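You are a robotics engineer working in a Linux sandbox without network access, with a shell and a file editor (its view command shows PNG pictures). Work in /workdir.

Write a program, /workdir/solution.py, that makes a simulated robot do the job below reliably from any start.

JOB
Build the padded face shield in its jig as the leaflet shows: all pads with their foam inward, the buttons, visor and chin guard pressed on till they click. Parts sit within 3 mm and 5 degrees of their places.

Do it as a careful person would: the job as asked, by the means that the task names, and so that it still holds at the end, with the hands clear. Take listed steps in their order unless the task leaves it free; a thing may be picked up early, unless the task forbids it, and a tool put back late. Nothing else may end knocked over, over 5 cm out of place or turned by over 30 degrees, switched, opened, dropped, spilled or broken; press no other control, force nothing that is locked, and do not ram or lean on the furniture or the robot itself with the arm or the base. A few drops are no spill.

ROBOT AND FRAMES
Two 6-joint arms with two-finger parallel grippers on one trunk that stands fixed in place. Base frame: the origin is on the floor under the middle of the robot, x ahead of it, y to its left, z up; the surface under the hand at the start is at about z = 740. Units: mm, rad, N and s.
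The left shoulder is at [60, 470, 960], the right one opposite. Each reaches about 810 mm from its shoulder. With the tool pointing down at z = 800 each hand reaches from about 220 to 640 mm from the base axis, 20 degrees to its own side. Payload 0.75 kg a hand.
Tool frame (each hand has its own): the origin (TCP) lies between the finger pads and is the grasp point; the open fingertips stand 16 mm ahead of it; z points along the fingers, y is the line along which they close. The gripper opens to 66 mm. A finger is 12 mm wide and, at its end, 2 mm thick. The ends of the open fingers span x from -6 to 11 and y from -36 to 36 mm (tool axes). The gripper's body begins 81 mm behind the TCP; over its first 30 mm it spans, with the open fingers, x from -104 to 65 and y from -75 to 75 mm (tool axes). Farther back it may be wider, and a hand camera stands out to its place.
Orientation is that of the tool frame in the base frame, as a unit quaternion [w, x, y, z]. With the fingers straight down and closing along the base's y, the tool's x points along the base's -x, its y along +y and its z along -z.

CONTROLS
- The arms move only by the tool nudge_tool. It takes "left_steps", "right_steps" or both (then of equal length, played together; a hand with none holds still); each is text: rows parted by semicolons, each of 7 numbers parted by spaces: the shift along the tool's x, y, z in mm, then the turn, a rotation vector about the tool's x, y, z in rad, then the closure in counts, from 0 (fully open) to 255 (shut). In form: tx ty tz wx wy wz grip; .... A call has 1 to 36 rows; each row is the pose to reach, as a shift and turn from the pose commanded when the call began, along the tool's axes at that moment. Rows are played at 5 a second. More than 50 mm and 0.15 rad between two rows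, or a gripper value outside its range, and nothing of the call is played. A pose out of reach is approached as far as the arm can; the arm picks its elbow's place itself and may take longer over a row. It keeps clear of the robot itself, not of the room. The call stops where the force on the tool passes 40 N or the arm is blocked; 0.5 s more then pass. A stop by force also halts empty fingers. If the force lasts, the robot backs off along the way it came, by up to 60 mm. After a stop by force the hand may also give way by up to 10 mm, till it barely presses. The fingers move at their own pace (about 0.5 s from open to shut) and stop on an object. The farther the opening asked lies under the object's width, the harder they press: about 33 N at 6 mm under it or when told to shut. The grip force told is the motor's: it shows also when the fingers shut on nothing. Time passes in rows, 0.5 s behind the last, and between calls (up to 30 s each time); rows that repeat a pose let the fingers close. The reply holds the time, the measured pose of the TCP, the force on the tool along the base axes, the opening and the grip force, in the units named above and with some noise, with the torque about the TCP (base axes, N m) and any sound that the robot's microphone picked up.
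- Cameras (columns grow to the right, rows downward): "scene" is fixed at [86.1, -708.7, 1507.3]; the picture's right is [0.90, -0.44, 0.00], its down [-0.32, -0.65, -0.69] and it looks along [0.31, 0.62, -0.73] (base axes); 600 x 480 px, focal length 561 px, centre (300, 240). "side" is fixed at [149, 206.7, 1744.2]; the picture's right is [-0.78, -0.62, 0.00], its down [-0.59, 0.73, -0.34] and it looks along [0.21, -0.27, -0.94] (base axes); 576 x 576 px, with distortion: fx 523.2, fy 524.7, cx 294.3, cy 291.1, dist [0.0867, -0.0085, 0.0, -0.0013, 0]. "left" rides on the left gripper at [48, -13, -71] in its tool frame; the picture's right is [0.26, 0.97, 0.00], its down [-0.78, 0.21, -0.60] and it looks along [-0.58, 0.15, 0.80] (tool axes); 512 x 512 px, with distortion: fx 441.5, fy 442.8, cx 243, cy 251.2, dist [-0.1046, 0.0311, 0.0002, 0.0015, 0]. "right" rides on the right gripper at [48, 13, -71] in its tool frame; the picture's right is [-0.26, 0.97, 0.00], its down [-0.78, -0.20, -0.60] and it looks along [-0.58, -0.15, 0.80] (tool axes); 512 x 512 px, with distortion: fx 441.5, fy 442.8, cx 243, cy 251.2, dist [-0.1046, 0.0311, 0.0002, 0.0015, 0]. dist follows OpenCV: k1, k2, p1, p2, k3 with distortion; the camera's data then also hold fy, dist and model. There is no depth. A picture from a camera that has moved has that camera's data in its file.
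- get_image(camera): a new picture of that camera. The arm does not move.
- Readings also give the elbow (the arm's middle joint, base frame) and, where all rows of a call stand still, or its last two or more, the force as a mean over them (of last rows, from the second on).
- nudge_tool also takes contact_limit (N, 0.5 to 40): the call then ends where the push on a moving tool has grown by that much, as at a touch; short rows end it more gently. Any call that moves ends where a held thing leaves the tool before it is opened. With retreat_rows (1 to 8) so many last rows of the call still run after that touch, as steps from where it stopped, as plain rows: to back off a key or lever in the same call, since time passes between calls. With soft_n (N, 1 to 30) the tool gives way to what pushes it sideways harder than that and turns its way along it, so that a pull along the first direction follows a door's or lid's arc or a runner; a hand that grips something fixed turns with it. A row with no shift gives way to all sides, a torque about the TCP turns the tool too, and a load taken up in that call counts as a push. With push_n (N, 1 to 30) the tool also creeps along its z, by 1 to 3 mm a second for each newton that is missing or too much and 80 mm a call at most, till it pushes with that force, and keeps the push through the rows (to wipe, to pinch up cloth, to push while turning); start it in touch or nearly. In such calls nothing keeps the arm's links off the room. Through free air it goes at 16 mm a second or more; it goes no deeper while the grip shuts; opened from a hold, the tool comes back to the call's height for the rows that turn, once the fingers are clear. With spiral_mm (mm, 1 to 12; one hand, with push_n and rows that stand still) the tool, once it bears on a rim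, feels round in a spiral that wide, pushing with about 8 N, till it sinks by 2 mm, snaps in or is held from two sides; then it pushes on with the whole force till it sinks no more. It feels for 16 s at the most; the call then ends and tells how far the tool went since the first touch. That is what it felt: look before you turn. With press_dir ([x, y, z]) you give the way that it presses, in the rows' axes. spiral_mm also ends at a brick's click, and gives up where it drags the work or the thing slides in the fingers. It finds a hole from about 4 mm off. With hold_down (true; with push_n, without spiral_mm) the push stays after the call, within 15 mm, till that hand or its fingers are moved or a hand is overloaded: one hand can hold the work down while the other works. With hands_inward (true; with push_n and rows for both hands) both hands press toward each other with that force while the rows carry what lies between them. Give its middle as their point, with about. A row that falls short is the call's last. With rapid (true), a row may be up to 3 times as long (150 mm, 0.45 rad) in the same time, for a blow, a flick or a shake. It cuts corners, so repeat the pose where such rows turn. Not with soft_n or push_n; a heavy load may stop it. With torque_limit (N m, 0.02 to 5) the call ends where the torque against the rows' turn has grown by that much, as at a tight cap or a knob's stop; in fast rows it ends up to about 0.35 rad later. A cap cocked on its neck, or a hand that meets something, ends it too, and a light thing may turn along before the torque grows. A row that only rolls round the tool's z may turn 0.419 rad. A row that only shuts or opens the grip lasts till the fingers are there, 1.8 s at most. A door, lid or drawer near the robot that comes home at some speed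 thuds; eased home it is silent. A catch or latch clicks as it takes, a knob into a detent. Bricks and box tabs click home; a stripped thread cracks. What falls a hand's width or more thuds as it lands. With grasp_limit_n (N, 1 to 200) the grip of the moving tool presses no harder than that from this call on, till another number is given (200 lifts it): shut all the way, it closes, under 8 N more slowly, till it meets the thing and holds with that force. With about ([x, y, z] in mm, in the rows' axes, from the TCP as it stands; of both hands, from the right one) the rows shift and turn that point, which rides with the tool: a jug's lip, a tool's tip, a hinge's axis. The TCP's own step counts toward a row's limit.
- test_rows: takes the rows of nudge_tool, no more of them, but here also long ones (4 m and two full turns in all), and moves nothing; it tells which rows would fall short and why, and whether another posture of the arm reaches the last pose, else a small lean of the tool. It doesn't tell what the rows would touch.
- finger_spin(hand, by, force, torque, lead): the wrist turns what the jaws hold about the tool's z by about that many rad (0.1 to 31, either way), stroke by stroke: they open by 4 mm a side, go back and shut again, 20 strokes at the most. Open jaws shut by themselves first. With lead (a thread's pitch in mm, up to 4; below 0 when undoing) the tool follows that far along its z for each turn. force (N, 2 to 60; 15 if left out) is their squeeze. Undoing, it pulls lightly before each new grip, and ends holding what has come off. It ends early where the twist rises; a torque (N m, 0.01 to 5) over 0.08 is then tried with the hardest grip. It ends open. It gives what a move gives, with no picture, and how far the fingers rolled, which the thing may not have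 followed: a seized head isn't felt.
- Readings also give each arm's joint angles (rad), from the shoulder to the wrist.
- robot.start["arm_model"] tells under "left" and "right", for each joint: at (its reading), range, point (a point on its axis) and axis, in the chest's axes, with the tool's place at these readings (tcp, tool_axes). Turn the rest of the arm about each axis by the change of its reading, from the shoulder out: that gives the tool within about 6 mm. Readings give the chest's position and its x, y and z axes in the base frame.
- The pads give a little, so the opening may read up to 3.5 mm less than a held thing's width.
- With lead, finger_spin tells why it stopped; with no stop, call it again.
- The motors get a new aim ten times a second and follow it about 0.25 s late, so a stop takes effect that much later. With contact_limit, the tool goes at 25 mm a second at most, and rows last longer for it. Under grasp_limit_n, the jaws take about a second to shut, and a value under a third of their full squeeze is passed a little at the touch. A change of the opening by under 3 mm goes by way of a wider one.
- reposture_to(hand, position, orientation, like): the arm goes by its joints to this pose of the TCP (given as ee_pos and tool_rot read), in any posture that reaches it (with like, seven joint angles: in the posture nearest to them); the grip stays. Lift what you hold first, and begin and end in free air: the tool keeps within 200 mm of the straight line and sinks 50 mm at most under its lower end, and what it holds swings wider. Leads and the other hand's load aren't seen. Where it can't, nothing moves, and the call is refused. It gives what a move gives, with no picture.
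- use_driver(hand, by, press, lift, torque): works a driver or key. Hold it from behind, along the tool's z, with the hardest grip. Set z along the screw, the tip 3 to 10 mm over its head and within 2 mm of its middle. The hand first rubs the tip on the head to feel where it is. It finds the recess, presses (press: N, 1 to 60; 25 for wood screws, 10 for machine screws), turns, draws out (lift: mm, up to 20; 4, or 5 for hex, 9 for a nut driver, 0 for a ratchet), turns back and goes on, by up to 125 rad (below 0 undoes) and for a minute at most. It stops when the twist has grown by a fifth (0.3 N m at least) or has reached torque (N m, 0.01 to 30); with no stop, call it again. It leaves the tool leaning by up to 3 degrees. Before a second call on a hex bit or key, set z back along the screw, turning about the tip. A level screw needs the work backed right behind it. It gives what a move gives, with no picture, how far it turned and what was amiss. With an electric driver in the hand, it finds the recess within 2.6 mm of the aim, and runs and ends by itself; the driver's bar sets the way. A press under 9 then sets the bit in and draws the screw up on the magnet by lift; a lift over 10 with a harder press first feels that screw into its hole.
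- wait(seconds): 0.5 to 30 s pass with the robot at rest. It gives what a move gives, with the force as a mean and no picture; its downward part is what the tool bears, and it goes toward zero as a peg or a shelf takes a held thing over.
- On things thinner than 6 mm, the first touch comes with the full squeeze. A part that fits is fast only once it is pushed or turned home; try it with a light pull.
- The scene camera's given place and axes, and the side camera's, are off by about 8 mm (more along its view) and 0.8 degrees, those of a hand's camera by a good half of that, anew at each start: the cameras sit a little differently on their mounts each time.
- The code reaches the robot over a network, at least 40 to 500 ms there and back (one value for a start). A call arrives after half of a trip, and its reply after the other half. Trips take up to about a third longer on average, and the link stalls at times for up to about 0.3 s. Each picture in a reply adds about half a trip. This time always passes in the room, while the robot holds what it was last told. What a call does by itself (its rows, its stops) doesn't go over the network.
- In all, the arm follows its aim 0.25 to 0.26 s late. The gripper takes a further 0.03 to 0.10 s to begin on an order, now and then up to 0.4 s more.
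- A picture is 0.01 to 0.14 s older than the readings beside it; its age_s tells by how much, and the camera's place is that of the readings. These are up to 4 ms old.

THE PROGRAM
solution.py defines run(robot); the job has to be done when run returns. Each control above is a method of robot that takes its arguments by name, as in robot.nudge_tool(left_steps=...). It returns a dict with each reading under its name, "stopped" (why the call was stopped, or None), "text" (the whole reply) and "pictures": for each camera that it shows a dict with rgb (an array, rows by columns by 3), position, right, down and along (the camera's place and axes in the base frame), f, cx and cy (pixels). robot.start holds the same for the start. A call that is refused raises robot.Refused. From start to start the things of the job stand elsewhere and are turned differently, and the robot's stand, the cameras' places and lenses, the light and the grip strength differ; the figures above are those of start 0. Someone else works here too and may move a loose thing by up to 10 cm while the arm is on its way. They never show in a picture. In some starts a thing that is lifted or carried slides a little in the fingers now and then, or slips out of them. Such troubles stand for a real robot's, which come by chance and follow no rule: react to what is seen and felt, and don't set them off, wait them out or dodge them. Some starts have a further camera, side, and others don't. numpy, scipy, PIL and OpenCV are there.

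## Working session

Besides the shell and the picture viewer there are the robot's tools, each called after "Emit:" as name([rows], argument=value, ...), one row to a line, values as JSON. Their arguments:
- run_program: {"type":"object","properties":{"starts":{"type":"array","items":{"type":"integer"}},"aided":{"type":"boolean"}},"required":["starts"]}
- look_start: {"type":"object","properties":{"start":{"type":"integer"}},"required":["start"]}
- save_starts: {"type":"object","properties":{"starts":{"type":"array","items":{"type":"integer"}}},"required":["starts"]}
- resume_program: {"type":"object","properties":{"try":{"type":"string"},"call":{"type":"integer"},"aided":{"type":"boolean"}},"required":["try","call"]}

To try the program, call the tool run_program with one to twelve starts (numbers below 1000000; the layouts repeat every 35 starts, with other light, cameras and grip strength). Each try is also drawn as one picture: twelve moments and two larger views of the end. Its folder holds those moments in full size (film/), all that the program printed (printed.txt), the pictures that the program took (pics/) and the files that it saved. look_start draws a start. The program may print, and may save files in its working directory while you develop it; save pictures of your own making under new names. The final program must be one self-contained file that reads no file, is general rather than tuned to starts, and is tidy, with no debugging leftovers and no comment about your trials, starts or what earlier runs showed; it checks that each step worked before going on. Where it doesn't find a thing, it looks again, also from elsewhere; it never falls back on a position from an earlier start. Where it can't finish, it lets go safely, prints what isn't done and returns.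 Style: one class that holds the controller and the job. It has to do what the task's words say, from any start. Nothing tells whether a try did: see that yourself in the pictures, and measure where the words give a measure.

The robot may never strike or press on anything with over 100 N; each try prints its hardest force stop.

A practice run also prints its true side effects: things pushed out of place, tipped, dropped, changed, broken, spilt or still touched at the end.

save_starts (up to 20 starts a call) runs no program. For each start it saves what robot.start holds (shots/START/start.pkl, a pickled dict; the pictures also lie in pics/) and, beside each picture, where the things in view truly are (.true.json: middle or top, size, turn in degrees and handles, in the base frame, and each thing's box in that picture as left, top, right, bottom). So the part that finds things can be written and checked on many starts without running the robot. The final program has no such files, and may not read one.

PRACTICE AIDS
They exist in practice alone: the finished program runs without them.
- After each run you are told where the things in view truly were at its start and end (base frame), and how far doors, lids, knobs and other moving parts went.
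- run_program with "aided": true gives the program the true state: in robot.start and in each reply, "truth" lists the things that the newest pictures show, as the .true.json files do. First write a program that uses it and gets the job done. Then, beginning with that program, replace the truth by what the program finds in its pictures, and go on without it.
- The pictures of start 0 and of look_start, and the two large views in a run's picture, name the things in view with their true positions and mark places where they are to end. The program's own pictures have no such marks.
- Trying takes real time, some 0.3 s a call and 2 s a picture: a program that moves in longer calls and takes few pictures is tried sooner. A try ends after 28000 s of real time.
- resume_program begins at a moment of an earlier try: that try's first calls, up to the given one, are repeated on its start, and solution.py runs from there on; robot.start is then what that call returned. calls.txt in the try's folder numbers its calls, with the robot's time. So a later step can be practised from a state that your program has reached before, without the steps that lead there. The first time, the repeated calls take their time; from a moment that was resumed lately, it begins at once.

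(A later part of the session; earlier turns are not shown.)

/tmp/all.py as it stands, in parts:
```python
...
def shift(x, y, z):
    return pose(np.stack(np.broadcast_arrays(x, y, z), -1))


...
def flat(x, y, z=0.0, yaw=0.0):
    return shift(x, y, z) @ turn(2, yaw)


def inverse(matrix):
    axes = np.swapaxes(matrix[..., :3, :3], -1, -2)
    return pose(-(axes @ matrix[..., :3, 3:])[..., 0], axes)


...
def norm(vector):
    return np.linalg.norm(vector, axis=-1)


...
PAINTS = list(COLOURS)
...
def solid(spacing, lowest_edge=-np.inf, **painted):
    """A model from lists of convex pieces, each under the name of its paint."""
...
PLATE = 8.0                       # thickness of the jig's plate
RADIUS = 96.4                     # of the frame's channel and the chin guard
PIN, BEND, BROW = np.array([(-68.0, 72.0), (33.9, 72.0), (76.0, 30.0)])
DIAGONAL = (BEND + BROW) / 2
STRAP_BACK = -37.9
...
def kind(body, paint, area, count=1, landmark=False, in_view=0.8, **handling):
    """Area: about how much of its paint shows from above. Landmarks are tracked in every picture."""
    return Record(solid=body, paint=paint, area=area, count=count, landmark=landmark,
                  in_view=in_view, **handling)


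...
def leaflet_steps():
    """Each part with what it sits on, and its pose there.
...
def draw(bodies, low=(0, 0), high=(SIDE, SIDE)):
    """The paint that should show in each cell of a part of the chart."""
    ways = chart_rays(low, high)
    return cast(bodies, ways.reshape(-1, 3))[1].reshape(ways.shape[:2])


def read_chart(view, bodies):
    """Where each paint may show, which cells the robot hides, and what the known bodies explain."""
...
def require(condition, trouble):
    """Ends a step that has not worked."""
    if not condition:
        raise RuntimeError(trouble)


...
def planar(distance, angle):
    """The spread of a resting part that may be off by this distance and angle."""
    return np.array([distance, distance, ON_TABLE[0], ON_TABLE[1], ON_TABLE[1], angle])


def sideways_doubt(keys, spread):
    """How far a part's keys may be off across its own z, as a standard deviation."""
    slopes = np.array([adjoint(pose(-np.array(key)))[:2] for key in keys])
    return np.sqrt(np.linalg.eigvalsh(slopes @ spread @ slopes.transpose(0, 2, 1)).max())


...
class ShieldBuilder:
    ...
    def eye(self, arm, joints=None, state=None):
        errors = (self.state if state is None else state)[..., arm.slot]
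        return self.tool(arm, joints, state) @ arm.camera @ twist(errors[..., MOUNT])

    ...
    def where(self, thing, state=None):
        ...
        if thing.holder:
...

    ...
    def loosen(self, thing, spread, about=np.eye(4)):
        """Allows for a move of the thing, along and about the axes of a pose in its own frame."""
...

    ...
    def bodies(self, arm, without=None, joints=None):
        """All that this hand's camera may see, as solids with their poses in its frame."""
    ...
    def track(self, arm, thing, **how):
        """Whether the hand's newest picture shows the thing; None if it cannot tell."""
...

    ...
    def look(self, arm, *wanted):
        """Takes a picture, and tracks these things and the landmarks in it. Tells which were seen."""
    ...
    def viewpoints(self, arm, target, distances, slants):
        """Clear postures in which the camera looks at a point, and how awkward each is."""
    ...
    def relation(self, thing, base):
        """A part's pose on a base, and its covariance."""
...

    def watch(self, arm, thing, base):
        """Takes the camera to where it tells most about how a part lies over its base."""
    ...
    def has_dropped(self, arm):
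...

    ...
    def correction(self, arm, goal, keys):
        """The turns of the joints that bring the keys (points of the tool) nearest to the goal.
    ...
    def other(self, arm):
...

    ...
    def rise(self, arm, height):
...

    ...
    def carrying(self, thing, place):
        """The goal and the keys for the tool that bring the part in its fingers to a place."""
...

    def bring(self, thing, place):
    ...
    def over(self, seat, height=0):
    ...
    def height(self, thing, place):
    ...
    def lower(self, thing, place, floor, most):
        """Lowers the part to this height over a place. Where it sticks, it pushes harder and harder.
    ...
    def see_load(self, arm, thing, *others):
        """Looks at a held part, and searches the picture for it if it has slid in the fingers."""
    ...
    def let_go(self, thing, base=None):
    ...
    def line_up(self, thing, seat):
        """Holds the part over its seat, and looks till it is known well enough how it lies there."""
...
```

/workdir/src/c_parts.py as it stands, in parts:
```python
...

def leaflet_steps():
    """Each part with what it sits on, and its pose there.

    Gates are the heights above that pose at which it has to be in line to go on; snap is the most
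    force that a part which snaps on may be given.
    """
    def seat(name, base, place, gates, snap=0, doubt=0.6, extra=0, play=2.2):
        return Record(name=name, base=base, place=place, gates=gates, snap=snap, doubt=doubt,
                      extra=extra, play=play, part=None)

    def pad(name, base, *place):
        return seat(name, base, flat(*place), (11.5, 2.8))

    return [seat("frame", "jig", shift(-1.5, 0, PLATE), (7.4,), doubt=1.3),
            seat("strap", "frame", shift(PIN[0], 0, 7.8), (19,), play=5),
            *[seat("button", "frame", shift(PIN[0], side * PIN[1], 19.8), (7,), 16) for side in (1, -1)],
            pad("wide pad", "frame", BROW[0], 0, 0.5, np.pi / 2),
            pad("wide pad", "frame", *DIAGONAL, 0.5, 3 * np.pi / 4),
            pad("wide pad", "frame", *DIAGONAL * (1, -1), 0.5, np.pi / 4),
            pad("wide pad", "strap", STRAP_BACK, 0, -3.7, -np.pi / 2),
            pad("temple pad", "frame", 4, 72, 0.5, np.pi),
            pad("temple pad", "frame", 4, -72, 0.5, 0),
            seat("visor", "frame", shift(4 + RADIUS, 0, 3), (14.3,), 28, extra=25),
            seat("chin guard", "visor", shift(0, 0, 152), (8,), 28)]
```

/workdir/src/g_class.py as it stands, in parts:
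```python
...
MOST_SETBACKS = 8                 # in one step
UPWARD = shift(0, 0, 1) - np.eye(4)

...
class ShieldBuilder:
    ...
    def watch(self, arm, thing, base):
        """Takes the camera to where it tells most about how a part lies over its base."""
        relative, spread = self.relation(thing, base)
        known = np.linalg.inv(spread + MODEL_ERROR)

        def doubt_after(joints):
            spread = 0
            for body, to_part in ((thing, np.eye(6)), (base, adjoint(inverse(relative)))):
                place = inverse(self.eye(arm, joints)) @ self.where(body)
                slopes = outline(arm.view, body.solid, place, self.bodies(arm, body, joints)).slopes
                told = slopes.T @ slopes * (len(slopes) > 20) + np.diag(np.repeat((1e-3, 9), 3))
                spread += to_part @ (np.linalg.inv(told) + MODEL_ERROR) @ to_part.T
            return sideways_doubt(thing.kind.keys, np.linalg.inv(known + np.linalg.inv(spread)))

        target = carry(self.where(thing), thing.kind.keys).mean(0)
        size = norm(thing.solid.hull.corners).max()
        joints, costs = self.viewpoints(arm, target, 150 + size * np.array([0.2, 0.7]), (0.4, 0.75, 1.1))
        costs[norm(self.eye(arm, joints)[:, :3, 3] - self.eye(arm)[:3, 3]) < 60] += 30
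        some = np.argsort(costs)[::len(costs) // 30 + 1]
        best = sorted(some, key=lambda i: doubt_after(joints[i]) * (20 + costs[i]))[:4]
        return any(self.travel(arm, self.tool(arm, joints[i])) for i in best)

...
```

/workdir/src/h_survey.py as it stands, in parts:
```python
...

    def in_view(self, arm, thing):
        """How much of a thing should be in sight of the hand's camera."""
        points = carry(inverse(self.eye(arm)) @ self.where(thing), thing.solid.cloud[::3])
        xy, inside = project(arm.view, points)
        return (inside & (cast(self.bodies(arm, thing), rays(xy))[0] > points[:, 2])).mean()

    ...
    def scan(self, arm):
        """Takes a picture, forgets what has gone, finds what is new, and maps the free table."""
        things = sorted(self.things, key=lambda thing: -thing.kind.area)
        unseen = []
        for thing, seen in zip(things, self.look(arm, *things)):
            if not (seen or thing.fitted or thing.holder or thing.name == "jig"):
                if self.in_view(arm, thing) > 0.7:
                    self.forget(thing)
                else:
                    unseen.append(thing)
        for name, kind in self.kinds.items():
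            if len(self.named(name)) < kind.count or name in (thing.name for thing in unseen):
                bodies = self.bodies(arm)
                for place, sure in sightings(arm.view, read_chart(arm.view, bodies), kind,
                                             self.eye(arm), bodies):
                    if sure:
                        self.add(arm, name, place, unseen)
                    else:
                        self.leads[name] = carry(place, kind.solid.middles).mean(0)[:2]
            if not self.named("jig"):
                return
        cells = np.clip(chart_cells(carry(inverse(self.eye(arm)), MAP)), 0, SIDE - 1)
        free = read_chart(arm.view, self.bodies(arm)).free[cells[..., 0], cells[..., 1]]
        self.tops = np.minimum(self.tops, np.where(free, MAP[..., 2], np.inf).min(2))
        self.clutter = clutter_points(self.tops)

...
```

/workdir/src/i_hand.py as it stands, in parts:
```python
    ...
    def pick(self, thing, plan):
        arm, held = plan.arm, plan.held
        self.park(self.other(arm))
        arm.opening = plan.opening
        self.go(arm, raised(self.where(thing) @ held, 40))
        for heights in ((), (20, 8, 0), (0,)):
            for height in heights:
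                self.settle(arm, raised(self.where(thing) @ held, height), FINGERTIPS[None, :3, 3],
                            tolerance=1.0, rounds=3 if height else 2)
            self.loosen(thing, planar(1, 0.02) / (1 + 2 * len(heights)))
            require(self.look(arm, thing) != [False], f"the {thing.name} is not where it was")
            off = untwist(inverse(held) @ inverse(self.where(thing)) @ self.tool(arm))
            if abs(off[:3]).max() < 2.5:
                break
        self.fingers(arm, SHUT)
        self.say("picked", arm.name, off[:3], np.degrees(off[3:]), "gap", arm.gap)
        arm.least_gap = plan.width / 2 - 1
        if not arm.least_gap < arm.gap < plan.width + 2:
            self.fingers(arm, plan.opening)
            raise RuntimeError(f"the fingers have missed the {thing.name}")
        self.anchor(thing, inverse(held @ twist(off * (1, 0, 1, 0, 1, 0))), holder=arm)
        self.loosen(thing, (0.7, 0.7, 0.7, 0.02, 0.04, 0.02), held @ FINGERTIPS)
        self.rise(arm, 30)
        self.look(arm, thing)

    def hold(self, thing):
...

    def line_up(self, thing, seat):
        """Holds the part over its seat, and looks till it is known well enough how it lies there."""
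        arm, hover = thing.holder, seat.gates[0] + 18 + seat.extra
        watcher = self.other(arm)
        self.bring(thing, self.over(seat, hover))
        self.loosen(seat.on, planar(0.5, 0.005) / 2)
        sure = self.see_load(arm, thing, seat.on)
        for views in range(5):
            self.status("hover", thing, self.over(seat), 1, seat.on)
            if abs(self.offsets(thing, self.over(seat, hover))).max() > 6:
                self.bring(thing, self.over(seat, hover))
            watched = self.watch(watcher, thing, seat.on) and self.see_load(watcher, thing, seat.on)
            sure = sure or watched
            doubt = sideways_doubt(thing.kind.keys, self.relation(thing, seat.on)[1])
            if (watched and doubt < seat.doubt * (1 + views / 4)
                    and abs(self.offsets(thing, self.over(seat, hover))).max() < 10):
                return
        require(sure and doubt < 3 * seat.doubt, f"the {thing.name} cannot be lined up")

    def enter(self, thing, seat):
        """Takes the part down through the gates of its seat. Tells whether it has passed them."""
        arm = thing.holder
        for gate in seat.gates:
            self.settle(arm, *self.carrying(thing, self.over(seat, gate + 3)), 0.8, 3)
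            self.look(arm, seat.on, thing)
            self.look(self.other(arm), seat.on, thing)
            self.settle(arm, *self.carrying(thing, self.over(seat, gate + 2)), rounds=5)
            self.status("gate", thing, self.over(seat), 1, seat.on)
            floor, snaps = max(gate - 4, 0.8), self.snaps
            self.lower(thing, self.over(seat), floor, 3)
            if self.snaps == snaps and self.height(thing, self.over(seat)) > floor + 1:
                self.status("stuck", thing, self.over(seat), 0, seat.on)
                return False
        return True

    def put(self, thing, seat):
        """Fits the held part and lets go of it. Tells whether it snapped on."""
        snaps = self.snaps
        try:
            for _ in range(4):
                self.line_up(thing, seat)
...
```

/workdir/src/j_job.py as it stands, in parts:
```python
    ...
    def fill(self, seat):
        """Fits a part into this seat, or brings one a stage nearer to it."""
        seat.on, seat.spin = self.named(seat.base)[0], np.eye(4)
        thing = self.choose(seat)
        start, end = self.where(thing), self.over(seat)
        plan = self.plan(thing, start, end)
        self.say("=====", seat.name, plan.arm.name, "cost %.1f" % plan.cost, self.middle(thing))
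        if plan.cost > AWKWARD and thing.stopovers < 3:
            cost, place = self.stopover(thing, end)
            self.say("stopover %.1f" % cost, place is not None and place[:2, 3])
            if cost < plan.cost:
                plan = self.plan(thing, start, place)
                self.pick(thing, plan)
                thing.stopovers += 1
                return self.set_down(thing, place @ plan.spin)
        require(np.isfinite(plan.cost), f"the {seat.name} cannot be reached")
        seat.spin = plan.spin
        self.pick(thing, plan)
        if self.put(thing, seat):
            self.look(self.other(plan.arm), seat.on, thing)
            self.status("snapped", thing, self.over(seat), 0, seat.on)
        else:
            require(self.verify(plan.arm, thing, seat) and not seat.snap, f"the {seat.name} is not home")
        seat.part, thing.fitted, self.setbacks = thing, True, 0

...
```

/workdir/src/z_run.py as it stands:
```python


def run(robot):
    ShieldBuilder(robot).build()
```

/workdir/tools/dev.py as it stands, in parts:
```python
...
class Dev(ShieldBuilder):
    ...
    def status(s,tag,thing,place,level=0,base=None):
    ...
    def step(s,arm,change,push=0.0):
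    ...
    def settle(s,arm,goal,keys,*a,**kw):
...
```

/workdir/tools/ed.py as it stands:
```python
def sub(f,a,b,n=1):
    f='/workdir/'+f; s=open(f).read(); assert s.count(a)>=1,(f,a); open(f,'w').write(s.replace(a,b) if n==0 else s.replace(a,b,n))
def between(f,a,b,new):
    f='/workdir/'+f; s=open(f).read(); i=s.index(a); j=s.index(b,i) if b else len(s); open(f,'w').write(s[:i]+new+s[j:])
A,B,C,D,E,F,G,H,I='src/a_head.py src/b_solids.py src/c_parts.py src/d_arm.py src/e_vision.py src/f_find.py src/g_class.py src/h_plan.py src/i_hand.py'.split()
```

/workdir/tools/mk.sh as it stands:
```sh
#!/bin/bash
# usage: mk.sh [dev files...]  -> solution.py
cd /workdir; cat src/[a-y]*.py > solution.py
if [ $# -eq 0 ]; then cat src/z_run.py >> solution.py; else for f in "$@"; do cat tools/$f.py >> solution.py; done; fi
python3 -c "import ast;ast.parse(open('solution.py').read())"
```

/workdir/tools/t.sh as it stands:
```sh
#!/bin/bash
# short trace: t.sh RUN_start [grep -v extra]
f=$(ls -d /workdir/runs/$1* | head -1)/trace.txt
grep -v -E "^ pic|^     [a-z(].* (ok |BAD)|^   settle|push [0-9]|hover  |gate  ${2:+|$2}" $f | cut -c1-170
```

```bash
cd /workdir; cat > /tmp/ed3.py <<'E'
exec(open('/workdir/tools/ed.py').read())
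S='src/h_survey.py'; J='src/j_job.py'
sub(G,'''        size = norm(thing.solid.hull.corners).max()
        joints, costs = self.viewpoints(arm, target, 150 + size * np.array([0.2, 0.7]), (0.4, 0.75, 1.1))
''','''        distances = 0.25 * norm(thing.solid.hull.corners).max() + np.array([155, 195, 240, 295])
        joints, costs = self.viewpoints(arm, target, distances, (0.4, 0.75, 1.05, 1.3))
''')
sub(G,'some = np.argsort(costs)[::len(costs) // 30 + 1]','some = self.chance.permutation(len(costs))[:36]')
between(C,'def leaflet_steps',None,'''def leaflet_steps():
    """Each part with what it sits on, and its pose there.

    Gate: the height above that pose at which it has to be in line to go on.
    Snap: the most force that a part which snaps on may be given.
    Rub: how far it is pushed to and fro to find its place between two stops.
    """
    def seat(name, base, place, gate, snap=0, rub=0, doubt=0.6, hover=18, play=2.2):
        return Record(name=name, base=base, place=place, gate=gate, snap=snap, rub=rub, doubt=doubt,
                      hover=hover, play=play, part=None)

    def pad(name, base, *place):
        return seat(name, base, flat(*place), 11.5, rub=2.5)

    return [seat("frame", "jig", shift(-1.5, 0, PLATE), 7.4, doubt=1.3),
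            seat("strap", "frame", shift(PIN[0], 0, 7.8), 19, play=5),
            *[seat("button", "frame", shift(PIN[0], side * PIN[1], 19.8), 7, 16) for side in (1, -1)],
            pad("wide pad", "frame", BROW[0], 0, 0.5, np.pi / 2),
            pad("wide pad", "frame", *DIAGONAL, 0.5, 3 * np.pi / 4),
            pad("wide pad", "frame", *DIAGONAL * (1, -1), 0.5, np.pi / 4),
            pad("wide pad", "strap", STRAP_BACK, 0, -3.7, -np.pi / 2),
            pad("temple pad", "frame", 4, 72, 0.5, np.pi),
            pad("temple pad", "frame", 4, -72, 0.5, 0),
            seat("visor", "frame", shift(4 + RADIUS, 0, 3), 14.3, 28, hover=43),
            seat("chin guard", "visor", shift(0, 0, 152), 8, 28)]


''')
between(S,'    def in_view','    def add','''    def coverage(self, arm, thing):
        """How much of a thing should be in sight, and how much of that shows its paint."""
        paint, chart = PAINTS.index(thing.kind.paint), read_chart(arm.view, self.bodies(arm))
        own = draw([(thing.solid, inverse(self.eye(arm)) @ self.where(thing))]) == paint
        sight = own & chart.clear & (chart.expected == paint)
        return sight.sum() / max(own.sum(), 1), chart.shows[paint][sight].sum() / max(sight.sum(), 1)

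    def has_gone(self, arm, thing):
        """Whether the picture shows that a thing which could not be tracked is not at its place."""
        sight, painted = self.coverage(arm, thing)
        if sight < 0.3 or painted > 0.7:
            return False
        self.loosen(thing, planar(3, 0.05))
        return not self.track(arm, thing, tries=4) and painted < 0.5

''')
sub(S,'if self.in_view(arm, thing) > 0.7:','if seen is False and self.has_gone(arm, thing):')
sub(I,'''            require(self.look(arm, thing) != [False], f"the {thing.name} is not where it was")
''','''            require(self.look(arm, thing) != [False] or not self.has_gone(arm, thing),
                    f"the {thing.name} is not where it was")
''')
sub(I,'''        self.rise(arm, 30)
        self.look(arm, thing)
''','''
    def lift(self, thing):
        self.rise(thing.holder, 30)
        self.look(thing.holder, thing)
''')
between(I,'    def line_up',None,'''    def line_up(self, thing, seat):
        """Holds the part over its seat, and looks till it is known well enough how it lies there."""
        arm, hover = thing.holder, seat.gate + seat.hover
        watcher = self.other(arm)
        self.bring(thing, self.over(seat, hover))
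        self.loosen(seat.on, planar(0.5, 0.005) / 2)
        sure = self.see_load(arm, thing, seat.on)
        for views in range(5):
            self.status("hover", thing, self.over(seat), 1, seat.on)
            if abs(self.offsets(thing, self.over(seat, hover))).max() > 6:
                self.bring(thing, self.over(seat, hover))
            watched = self.watch(watcher, thing, seat.on) and self.see_load(watcher, thing, seat.on)
            sure = sure or watched
            doubt = sideways_doubt(thing.kind.keys, self.relation(thing, seat.on)[1])
            if (watched and doubt < seat.doubt * (1 + views / 4)
                    and abs(self.offsets(thing, self.over(seat, hover))).max() < 10):
                return
        require(sure and doubt < 3 * seat.doubt, f"the {thing.name} cannot be lined up")

    def is_in(self, thing, seat):
        """Whether the part has passed the gate of its seat."""
        offsets = self.offsets(thing, self.over(seat))
        return abs(offsets[:, :2]).max() < 6 and -8 < offsets[:, 2].mean() < seat.gate - 3

    def enter(self, thing, seat):
        """Takes the part through the gate. Where it sticks, it looks again, then tries beside."""
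        arm, snaps = thing.holder, self.snaps
        for attempt, aside in enumerate(ASIDE):
            if attempt in (0, 1, 5):
                self.line_up(thing, seat)
            self.settle(arm, *self.carrying(thing, self.over(seat, seat.gate + 3.5) @ aside), 0.8, 3)
            self.look(arm, seat.on, thing)
            self.look(self.other(arm), seat.on, thing)
            self.settle(arm, *self.carrying(thing, self.over(seat, seat.gate + 2) @ aside), rounds=5)
            self.status("gate", thing, self.over(seat), 1, seat.on)
            self.lower(thing, self.over(seat) @ aside, seat.gate - 4, 3)
            if self.snaps > snaps or self.is_in(thing, seat):
                return
            self.status("stuck", thing, self.over(seat), 0, seat.on)
            self.rise(arm, 4)
        raise RuntimeError(f"the {thing.name} does not go in")

    def press(self, thing, seat):
        """Pushes a part that has passed the gate all the way home."""
        self.lower(thing, self.over(seat), -4 if seat.snap else -1, seat.snap or 3)
        for along in (seat.rub, -seat.rub, 0) if seat.rub else ():
            goal = self.over(seat, self.height(thing, self.over(seat)) - 2) @ shift(along, 0, 0)
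            self.step(thing.holder, self.correction(thing.holder, *self.carrying(thing, goal))[0], 3)
            self.status("rub", thing, self.over(seat), 2)

    def put(self, thing, seat):
        """Fits the held part and lets go of it. Tells whether it snapped on."""
        arm, snaps = thing.holder, self.snaps
        try:
            if not self.is_in(thing, seat):
                self.lift(thing)
                self.enter(thing, seat)
            if self.snaps == snaps:
                self.press(thing, seat)
        except RuntimeError:
            if self.snaps == snaps and (self.has_dropped(arm) or not self.is_in(thing, seat)):
                raise
        self.status("pressed", thing, self.over(seat), 0, seat.on)
        self.let_go(thing, seat.on)
        return self.snaps > snaps
''')
sub(J,'''                thing.stopovers += 1
''','''                self.lift(thing)
                thing.stopovers += 1
''')
sub(G,'UPWARD =','ASIDE = shift((0, 0, 0, 0, 1.2, 0, -1.2), (0, 0, 1.2, -1.2, 0, 0, 0), 0)   # tries at a gate\nUPWARD =')
E
python3 /tmp/ed3.py; sed -i 's/hover  |gate  /hover  |gate  |rub  /' tools/t.sh; tools/mk.sh dev x11
```

```text
(no output)
```

Emit:
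run_program(starts=[0,1,2,3,4,5])

```text
start 0: the program ran to its end; ended at 1181 s after 791 calls; force stops 0; side effects: none; picture: runs/027_start0/film.png
truly, at the start (base frame, mm): shield frame middle [347.0, 224.0, 753.0], turned 171.0 degrees; back strap middle [558.0, 225.0, 747.0], turned 48.0 degrees; wide pad middle [600.0, -379.0, 749.0], turned -42.0 degrees; wide pad middle [440.0, -192.0, 749.0], turned -50.0 degrees; wide pad middle [526.0, -223.0, 749.0], turned 158.0 degrees; wide pad middle [310.0, -257.0, 749.0], turned 95.0 degrees; temple pad middle [581.0, -224.0, 749.0], turned 86.0 degrees; temple pad middle [270.0, -197.0, 749.0], turned -156.0 degrees; strap button middle [286.0, -359.0, 746.0], turned 140.0 degrees; strap button middle [291.0, -102.0, 746.0], turned -160.0 degrees; shield visor middle [431.0, -449.0, 820.0], turned 166.0 degrees; chin guard middle [377.0, -275.0, 747.0], turned 90.0 degrees
truly, at the end (base frame, mm): shield frame middle [476.0, -21.0, 761.0], turned -91.0 degrees; back strap middle [377.0, -20.0, 763.0], turned -91.0 degrees; wide pad middle [360.0, -21.0, 763.0], turned 89.0 degrees; wide pad middle [512.0, -70.0, 759.0], turned -136.0 degrees; wide pad middle [514.0, 25.0, 759.0], turned -46.0 degrees; wide pad middle [532.0, -23.0, 759.0], turned -91.0 degrees; temple pad middle [467.0, 46.0, 759.0], turned -1.0 degrees; temple pad middle [464.0, -88.0, 759.0], turned 179.0 degrees; strap button middle [392.0, -92.0, 775.0], turned -122.0 degrees; strap button middle [394.0, 52.0, 775.0], turned -179.0 degrees; shield visor middle [530.0, -22.0, 831.0], turned -91.0 degrees; chin guard middle [550.0, -23.0, 911.0], turned -91.0 degrees; clip packet middle [410.0, -580.0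, 751.0], turned -95.0 degrees; ear saver bundle middle [320.0, -630.0, 750.0], turned -86.0 degrees; elastic roll middle [410.0, -680.0, 750.0], turned -90.0 degrees; pad packet middle [510.0, -640.0, 751.0], turned -95.0 degrees
calls 791 pics 179 cpu 224 setbacks 3 stuck 9 The face shield is built.

start 1: the program ran to its end; ended at 1399 s after 790 calls; force stops 0; side effects: none; picture: runs/027_start1/film.png
truly, at the start (base frame, mm): shield frame middle [312.0, 395.0, 753.0], turned -82.0 degrees; back strap middle [511.0, 280.0, 747.0], turned -50.0 degrees; wide pad middle [235.0, 141.0, 749.0], turned -177.0 degrees; wide pad middle [598.0, 92.0, 749.0], turned -28.0 degrees; wide pad middle [280.0, -108.0, 749.0], turned 77.0 degrees; wide pad middle [344.0, -356.0, 749.0], turned -2.0 degrees; temple pad middle [280.0, -403.0, 749.0], turned 56.0 degrees; temple pad middle [325.0, -249.0, 749.0], turned 159.0 degrees; strap button middle [297.0, -59.0, 746.0], turned 177.0 degrees; strap button middle [318.0, 248.0, 746.0], turned -82.0 degrees; shield visor middle [458.0, -155.0, 820.0], turned -166.0 degrees; chin guard middle [482.0, -336.0, 747.0], turned 50.0 degrees
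truly, at the end (base frame, mm): shield frame middle [426.0, 79.0, 761.0], turned -91.0 degrees; back strap middle [327.0, 80.0, 763.0], turned -91.0 degrees; wide pad middle [483.0, 77.0, 759.0], turned -91.0 degrees; wide pad middle [310.0, 80.0, 763.0], turned 89.0 degrees; wide pad middle [464.0, 125.0, 759.0], turned -46.0 degrees; wide pad middle [462.0, 30.0, 759.0], turned -136.0 degrees; temple pad middle [414.0, 12.0, 759.0], turned 179.0 degrees; temple pad middle [417.0, 146.0, 759.0], turned -1.0 degrees; strap button middle [345.0, 152.0, 775.0], turned 95.0 degrees; strap button middle [342.0, 8.0, 775.0], turned 70.0 degrees; shield visor middle [481.0, 78.0, 831.0], turned -91.0 degrees; chin guard middle [500.0, 77.0, 911.0], turned -91.0 degrees; clip packet middle [360.0, -480.0, 751.0], turned -95.0 degrees; ear saver bundle middle [270.0, -530.0, 750.0], turned -86.0 degrees; elastic roll middle [360.0, -580.0, 750.0], turned -90.0 degrees; pad packet middle [460.0, -540.0, 751.0], turned -95.0 degrees
calls 790 pics 192 cpu 268 setbacks 5 stuck 1 The face shield is built.

start 2: the program ran to its end; ended at 1039 s after 651 calls; force stops 0; side effects: none; picture: runs/027_start2/film.png
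truly, at the start (base frame, mm): shield frame middle [361.0, 318.0, 753.0], turned -173.0 degrees; back strap middle [602.0, 263.0, 747.0], turned -157.0 degrees; wide pad middle [393.0, -267.0, 749.0], turned 103.0 degrees; wide pad middle [546.0, -312.0, 749.0], turned -154.0 degrees; wide pad middle [434.0, -364.0, 749.0], turned 175.0 degrees; wide pad middle [320.0, -200.0, 749.0], turned 105.0 degrees; temple pad middle [416.0, -134.0, 749.0], turned -134.0 degrees; temple pad middle [352.0, -360.0, 749.0], turned 53.0 degrees; strap button middle [250.0, -16.0, 746.0], turned 155.0 degrees; strap button middle [466.0, -140.0, 746.0], turned 55.0 degrees; shield visor middle [668.0, -247.0, 820.0], turned -83.0 degrees; chin guard middle [630.0, -50.0, 747.0], turned -117.0 degrees; clip packet middle [410.0, -530.0, 751.0], turned -95.0 degrees; ear saver bundle middle [320.0, -580.0, 750.0], turned -86.0 degrees; pad packet middle [510.0, -590.0, 751.0], turned -95.0 degrees
truly, at the end (base frame, mm): shield frame middle [476.0, 29.0, 761.0], turned -91.0 degrees; back strap middle [377.0, 30.0, 763.0], turned -91.0 degrees; wide pad middle [532.0, 28.0, 759.0], turned -91.0 degrees; wide pad middle [512.0, -19.0, 759.0], turned -136.0 degrees; wide pad middle [360.0, 31.0, 763.0], turned 89.0 degrees; wide pad middle [514.0, 75.0, 759.0], turned -46.0 degrees; temple pad middle [467.0, 96.0, 759.0], turned -1.0 degrees; temple pad middle [464.0, -38.0, 759.0], turned 179.0 degrees; strap button middle [394.0, 102.0, 775.0], turned 30.0 degrees; strap button middle [392.0, -42.0, 775.0], turned 50.0 degrees; shield visor middle [530.0, 28.0, 831.0], turned -91.0 degrees; chin guard middle [550.0, 28.0, 911.0], turned -91.0 degrees; ear saver bundle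 middle [320.0, -580.0, 750.0], turned -86.0 degrees; clip packet middle [410.0, -530.0, 751.0], turned -95.0 degrees; elastic roll middle [410.0, -630.0, 750.0], turned -90.0 degrees; pad packet middle [510.0, -590.0, 751.0], turned -95.0 degrees
calls 651 pics 156 cpu 198 setbacks 1 stuck 0 The face shield is built.

start 3: the program ran to its end; ended at 486 s after 268 calls; force stops 0; side effects: none; picture: runs/027_start3/film.png
truly, at the start (base frame, mm): shield frame middle [402.0, 320.0, 753.0], turned 88.0 degrees; back strap middle [645.0, 258.0, 747.0], turned 99.0 degrees; wide pad middle [335.0, -426.0, 749.0], turned 84.0 degrees; wide pad middle [389.0, -518.0, 749.0], turned -41.0 degrees; wide pad middle [549.0, -335.0, 749.0], turned 172.0 degrees; wide pad middle [323.0, -20.0, 749.0], turned -96.0 degrees; temple pad middle [352.0, -247.0, 749.0], turned -175.0 degrees; temple pad middle [365.0, -140.0, 749.0], turned 17.0 degrees; strap button middle [362.0, 129.0, 746.0], turned 131.0 degrees; strap button middle [479.0, -184.0, 746.0], turned 35.0 degrees; shield visor middle [659.0, -240.0, 820.0], turned -121.0 degrees; chin guard middle [704.0, -389.0, 747.0], turned 167.0 degrees; clip packet middle [460.0, -580.0, 751.0], turned -95.0 degrees
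truly, at the end (base frame, mm): shield frame middle [526.0, -19.0, 761.0], turned -90.0 degrees; back strap middle [427.0, -20.0, 763.0], turned -90.0 degrees; wide pad middle [335.0, -426.0, 749.0], turned 84.0 degrees; wide pad middle [389.0, -518.0, 749.0], turned -41.0 degrees; wide pad middle [549.0, -335.0, 749.0], turned 172.0 degrees; wide pad middle [323.0, -20.0, 749.0], turned -96.0 degrees; temple pad middle [352.0, -247.0, 749.0], turned -175.0 degrees; temple pad middle [365.0, -140.0, 749.0], turned 17.0 degrees; strap button middle [443.0, 52.0, 775.0], turned -125.0 degrees; strap button middle [443.0, -92.0, 775.0], turned 72.0 degrees; shield visor middle [659.0, -240.0, 820.0], turned -121.0 degrees; chin guard middle [704.0, -389.0, 747.0], turned 167.0 degrees; ear saver bundle middle [370.0, -630.0, 750.0], turned -86.0 degrees; clip packet middle [460.0, -580.0, 751.0], turned -95.0 degrees; elastic roll middle [460.0, -680.0, 750.0], turned -90.0 degrees; pad packet middle [560.0, -640.0, 751.0], turned -95.0 degrees
calls 268 pics 65 cpu 115 setbacks 8 stuck 0 Not fitted: wide pad, wide pad, wide pad, wide pad, temple pad, temple pad, visor, chin guard.

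start 4: the program ran to its end; ended at 758 s after 501 calls; force stops 0; side effects: none; picture: runs/027_start4/film.png
truly, at the start (base frame, mm): shield frame middle [392.0, 356.0, 753.0], turned 42.0 degrees; back strap middle [638.0, 304.0, 747.0], turned 118.0 degrees; wide pad middle [371.0, 91.0, 749.0], turned -75.0 degrees; wide pad middle [321.0, -289.0, 749.0], turned -123.0 degrees; wide pad middle [509.0, -130.0, 749.0], turned 43.0 degrees; wide pad middle [559.0, -229.0, 749.0], turned 97.0 degrees; temple pad middle [562.0, -304.0, 749.0], turned 81.0 degrees; temple pad middle [368.0, -72.0, 749.0], turned 23.0 degrees; strap button middle [361.0, -120.0, 746.0], turned 37.0 degrees; strap button middle [318.0, -118.0, 746.0], turned -156.0 degrees; shield visor middle [652.0, -116.0, 820.0], turned 103.0 degrees; chin guard middle [413.0, -389.0, 747.0], turned -171.0 degrees; clip packet middle [460.0, -480.0, 751.0], turned -95.0 degrees; ear saver bundle middle [370.0, -530.0, 750.0], turned -86.0 degrees
truly, at the end (base frame, mm): shield frame middle [526.0, 80.0, 761.0], turned -91.0 degrees; back strap middle [427.0, 81.0, 763.0], turned -91.0 degrees; wide pad middle [583.0, 80.0, 759.0], turned -91.0 degrees; wide pad middle [321.0, -289.0, 749.0], turned -123.0 degrees; wide pad middle [564.0, 126.0, 759.0], turned -46.0 degrees; wide pad middle [559.0, -229.0, 749.0], turned 97.0 degrees; temple pad middle [562.0, -304.0, 749.0], turned 81.0 degrees; temple pad middle [368.0, -72.0, 749.0], turned 23.0 degrees; strap button middle [443.0, 9.0, 775.0], turned -44.0 degrees; strap button middle [445.0, 153.0, 775.0], turned 139.0 degrees; shield visor middle [652.0, -116.0, 820.0], turned 103.0 degrees; chin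 guard middle [413.0, -389.0, 747.0], turned -171.0 degrees; ear saver bundle middle [370.0, -530.0, 750.0], turned -86.0 degrees; clip packet middle [460.0, -480.0, 751.0], turned -95.0 degrees; elastic roll middle [460.0, -580.0, 750.0], turned -90.0 degrees; pad packet middle [560.0, -540.0, 751.0], turned -95.0 degrees
calls 501 pics 113 cpu 158 setbacks 9 stuck 7 Not fitted: wide pad, wide pad, temple pad, temple pad, visor, chin guard.

start 5: the program ran to its end; ended at 1035 s after 478 calls; force stops 1, the hardest at 40 N; side effects: none; picture: runs/027_start5/film.png
truly, at the start (base frame, mm): shield frame middle [476.0, 227.0, 753.0], turned 89.0 degrees; back strap middle [685.0, 202.0, 747.0], turned -121.0 degrees; wide pad middle [326.0, -94.0, 749.0], turned 118.0 degrees; wide pad middle [450.0, -529.0, 749.0], turned 132.0 degrees; wide pad middle [480.0, -309.0, 749.0], turned 132.0 degrees; wide pad middle [386.0, -477.0, 749.0], turned -39.0 degrees; temple pad middle [411.0, -278.0, 749.0], turned 119.0 degrees; temple pad middle [691.0, -173.0, 749.0], turned 124.0 degrees; strap button middle [530.0, -263.0, 746.0], turned 37.0 degrees; strap button middle [484.0, 97.0, 746.0], turned 60.0 degrees; shield visor middle [629.0, -328.0, 820.0], turned -96.0 degrees; chin guard middle [437.0, -398.0, 747.0], turned 15.0 degrees
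truly, at the end (base frame, mm): shield frame middle [525.0, -71.0, 761.0], turned -91.0 degrees; back strap middle [427.0, -70.0, 763.0], turned -91.0 degrees; wide pad middle [326.0, -94.0, 749.0], turned 118.0 degrees; wide pad middle [582.0, -72.0, 759.0], turned -91.0 degrees; wide pad middle [480.0, -309.0, 749.0], turned 132.0 degrees; wide pad middle [386.0, -477.0, 749.0], turned -39.0 degrees; temple pad middle [411.0, -278.0, 749.0], turned 119.0 degrees; temple pad middle [691.0, -173.0, 749.0], turned 124.0 degrees; strap button middle [442.0, -142.0, 775.0], turned -11.0 degrees; strap button middle [444.0, 2.0, 775.0], turned 20.0 degrees; shield visor middle [629.0, -328.0, 820.0], turned -96.0 degrees; chin guard middle [437.0, -398.0, 747.0], turned 15.0 degrees; ear saver bundle middle [370.0, -680.0, 750.0], turned -86.0 degrees; clip packet middle [460.0, -630.0, 751.0], turned -95.0 degrees; elastic roll middle [460.0, -730.0, 750.0], turned -90.0 degrees
calls 478 pics 129 cpu 318 setbacks 11 stuck 1 Not fitted: wide pad, wide pad, wide pad, temple pad, temple pad, visor, chin guard.
```

```bash
cd /workdir; ls; wc -l src/*; cat tools/t.sh; cat tools/mk.sh
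```

```text
old
pics
runs
shots
solution.py
src
start0
tools
v
   99 src/a_head.py
  122 src/b_solids.py
  158 src/c_parts.py
  127 src/d_arm.py
  168 src/e_vision.py
  143 src/f_find.py
  386 src/g_class.py
   64 src/h_plan.py
   98 src/h_survey.py
  175 src/i_hand.py
  109 src/j_job.py
    4 src/z_run.py
 1653 total
#!/bin/bash
# short trace: t.sh RUN_start [grep -v extra]
f=$(ls -d /workdir/runs/$1* | head -1)/trace.txt
grep -v -E "^ pic|^     [a-z(].* (ok |BAD)|^   settle|push [0-9]|hover  |gate  |rub  ${2:+|$2}" $f | cut -c1-170
#!/bin/bash
# usage: mk.sh [dev files...]  -> solution.py
cd /workdir; cat src/[a-y]*.py > solution.py
if [ $# -eq 0 ]; then cat src/z_run.py >> solution.py; else for f in "$@"; do cat tools/$f.py >> solution.py; done; fi
python3 -c "import ast;ast.parse(open('solution.py').read())"
```

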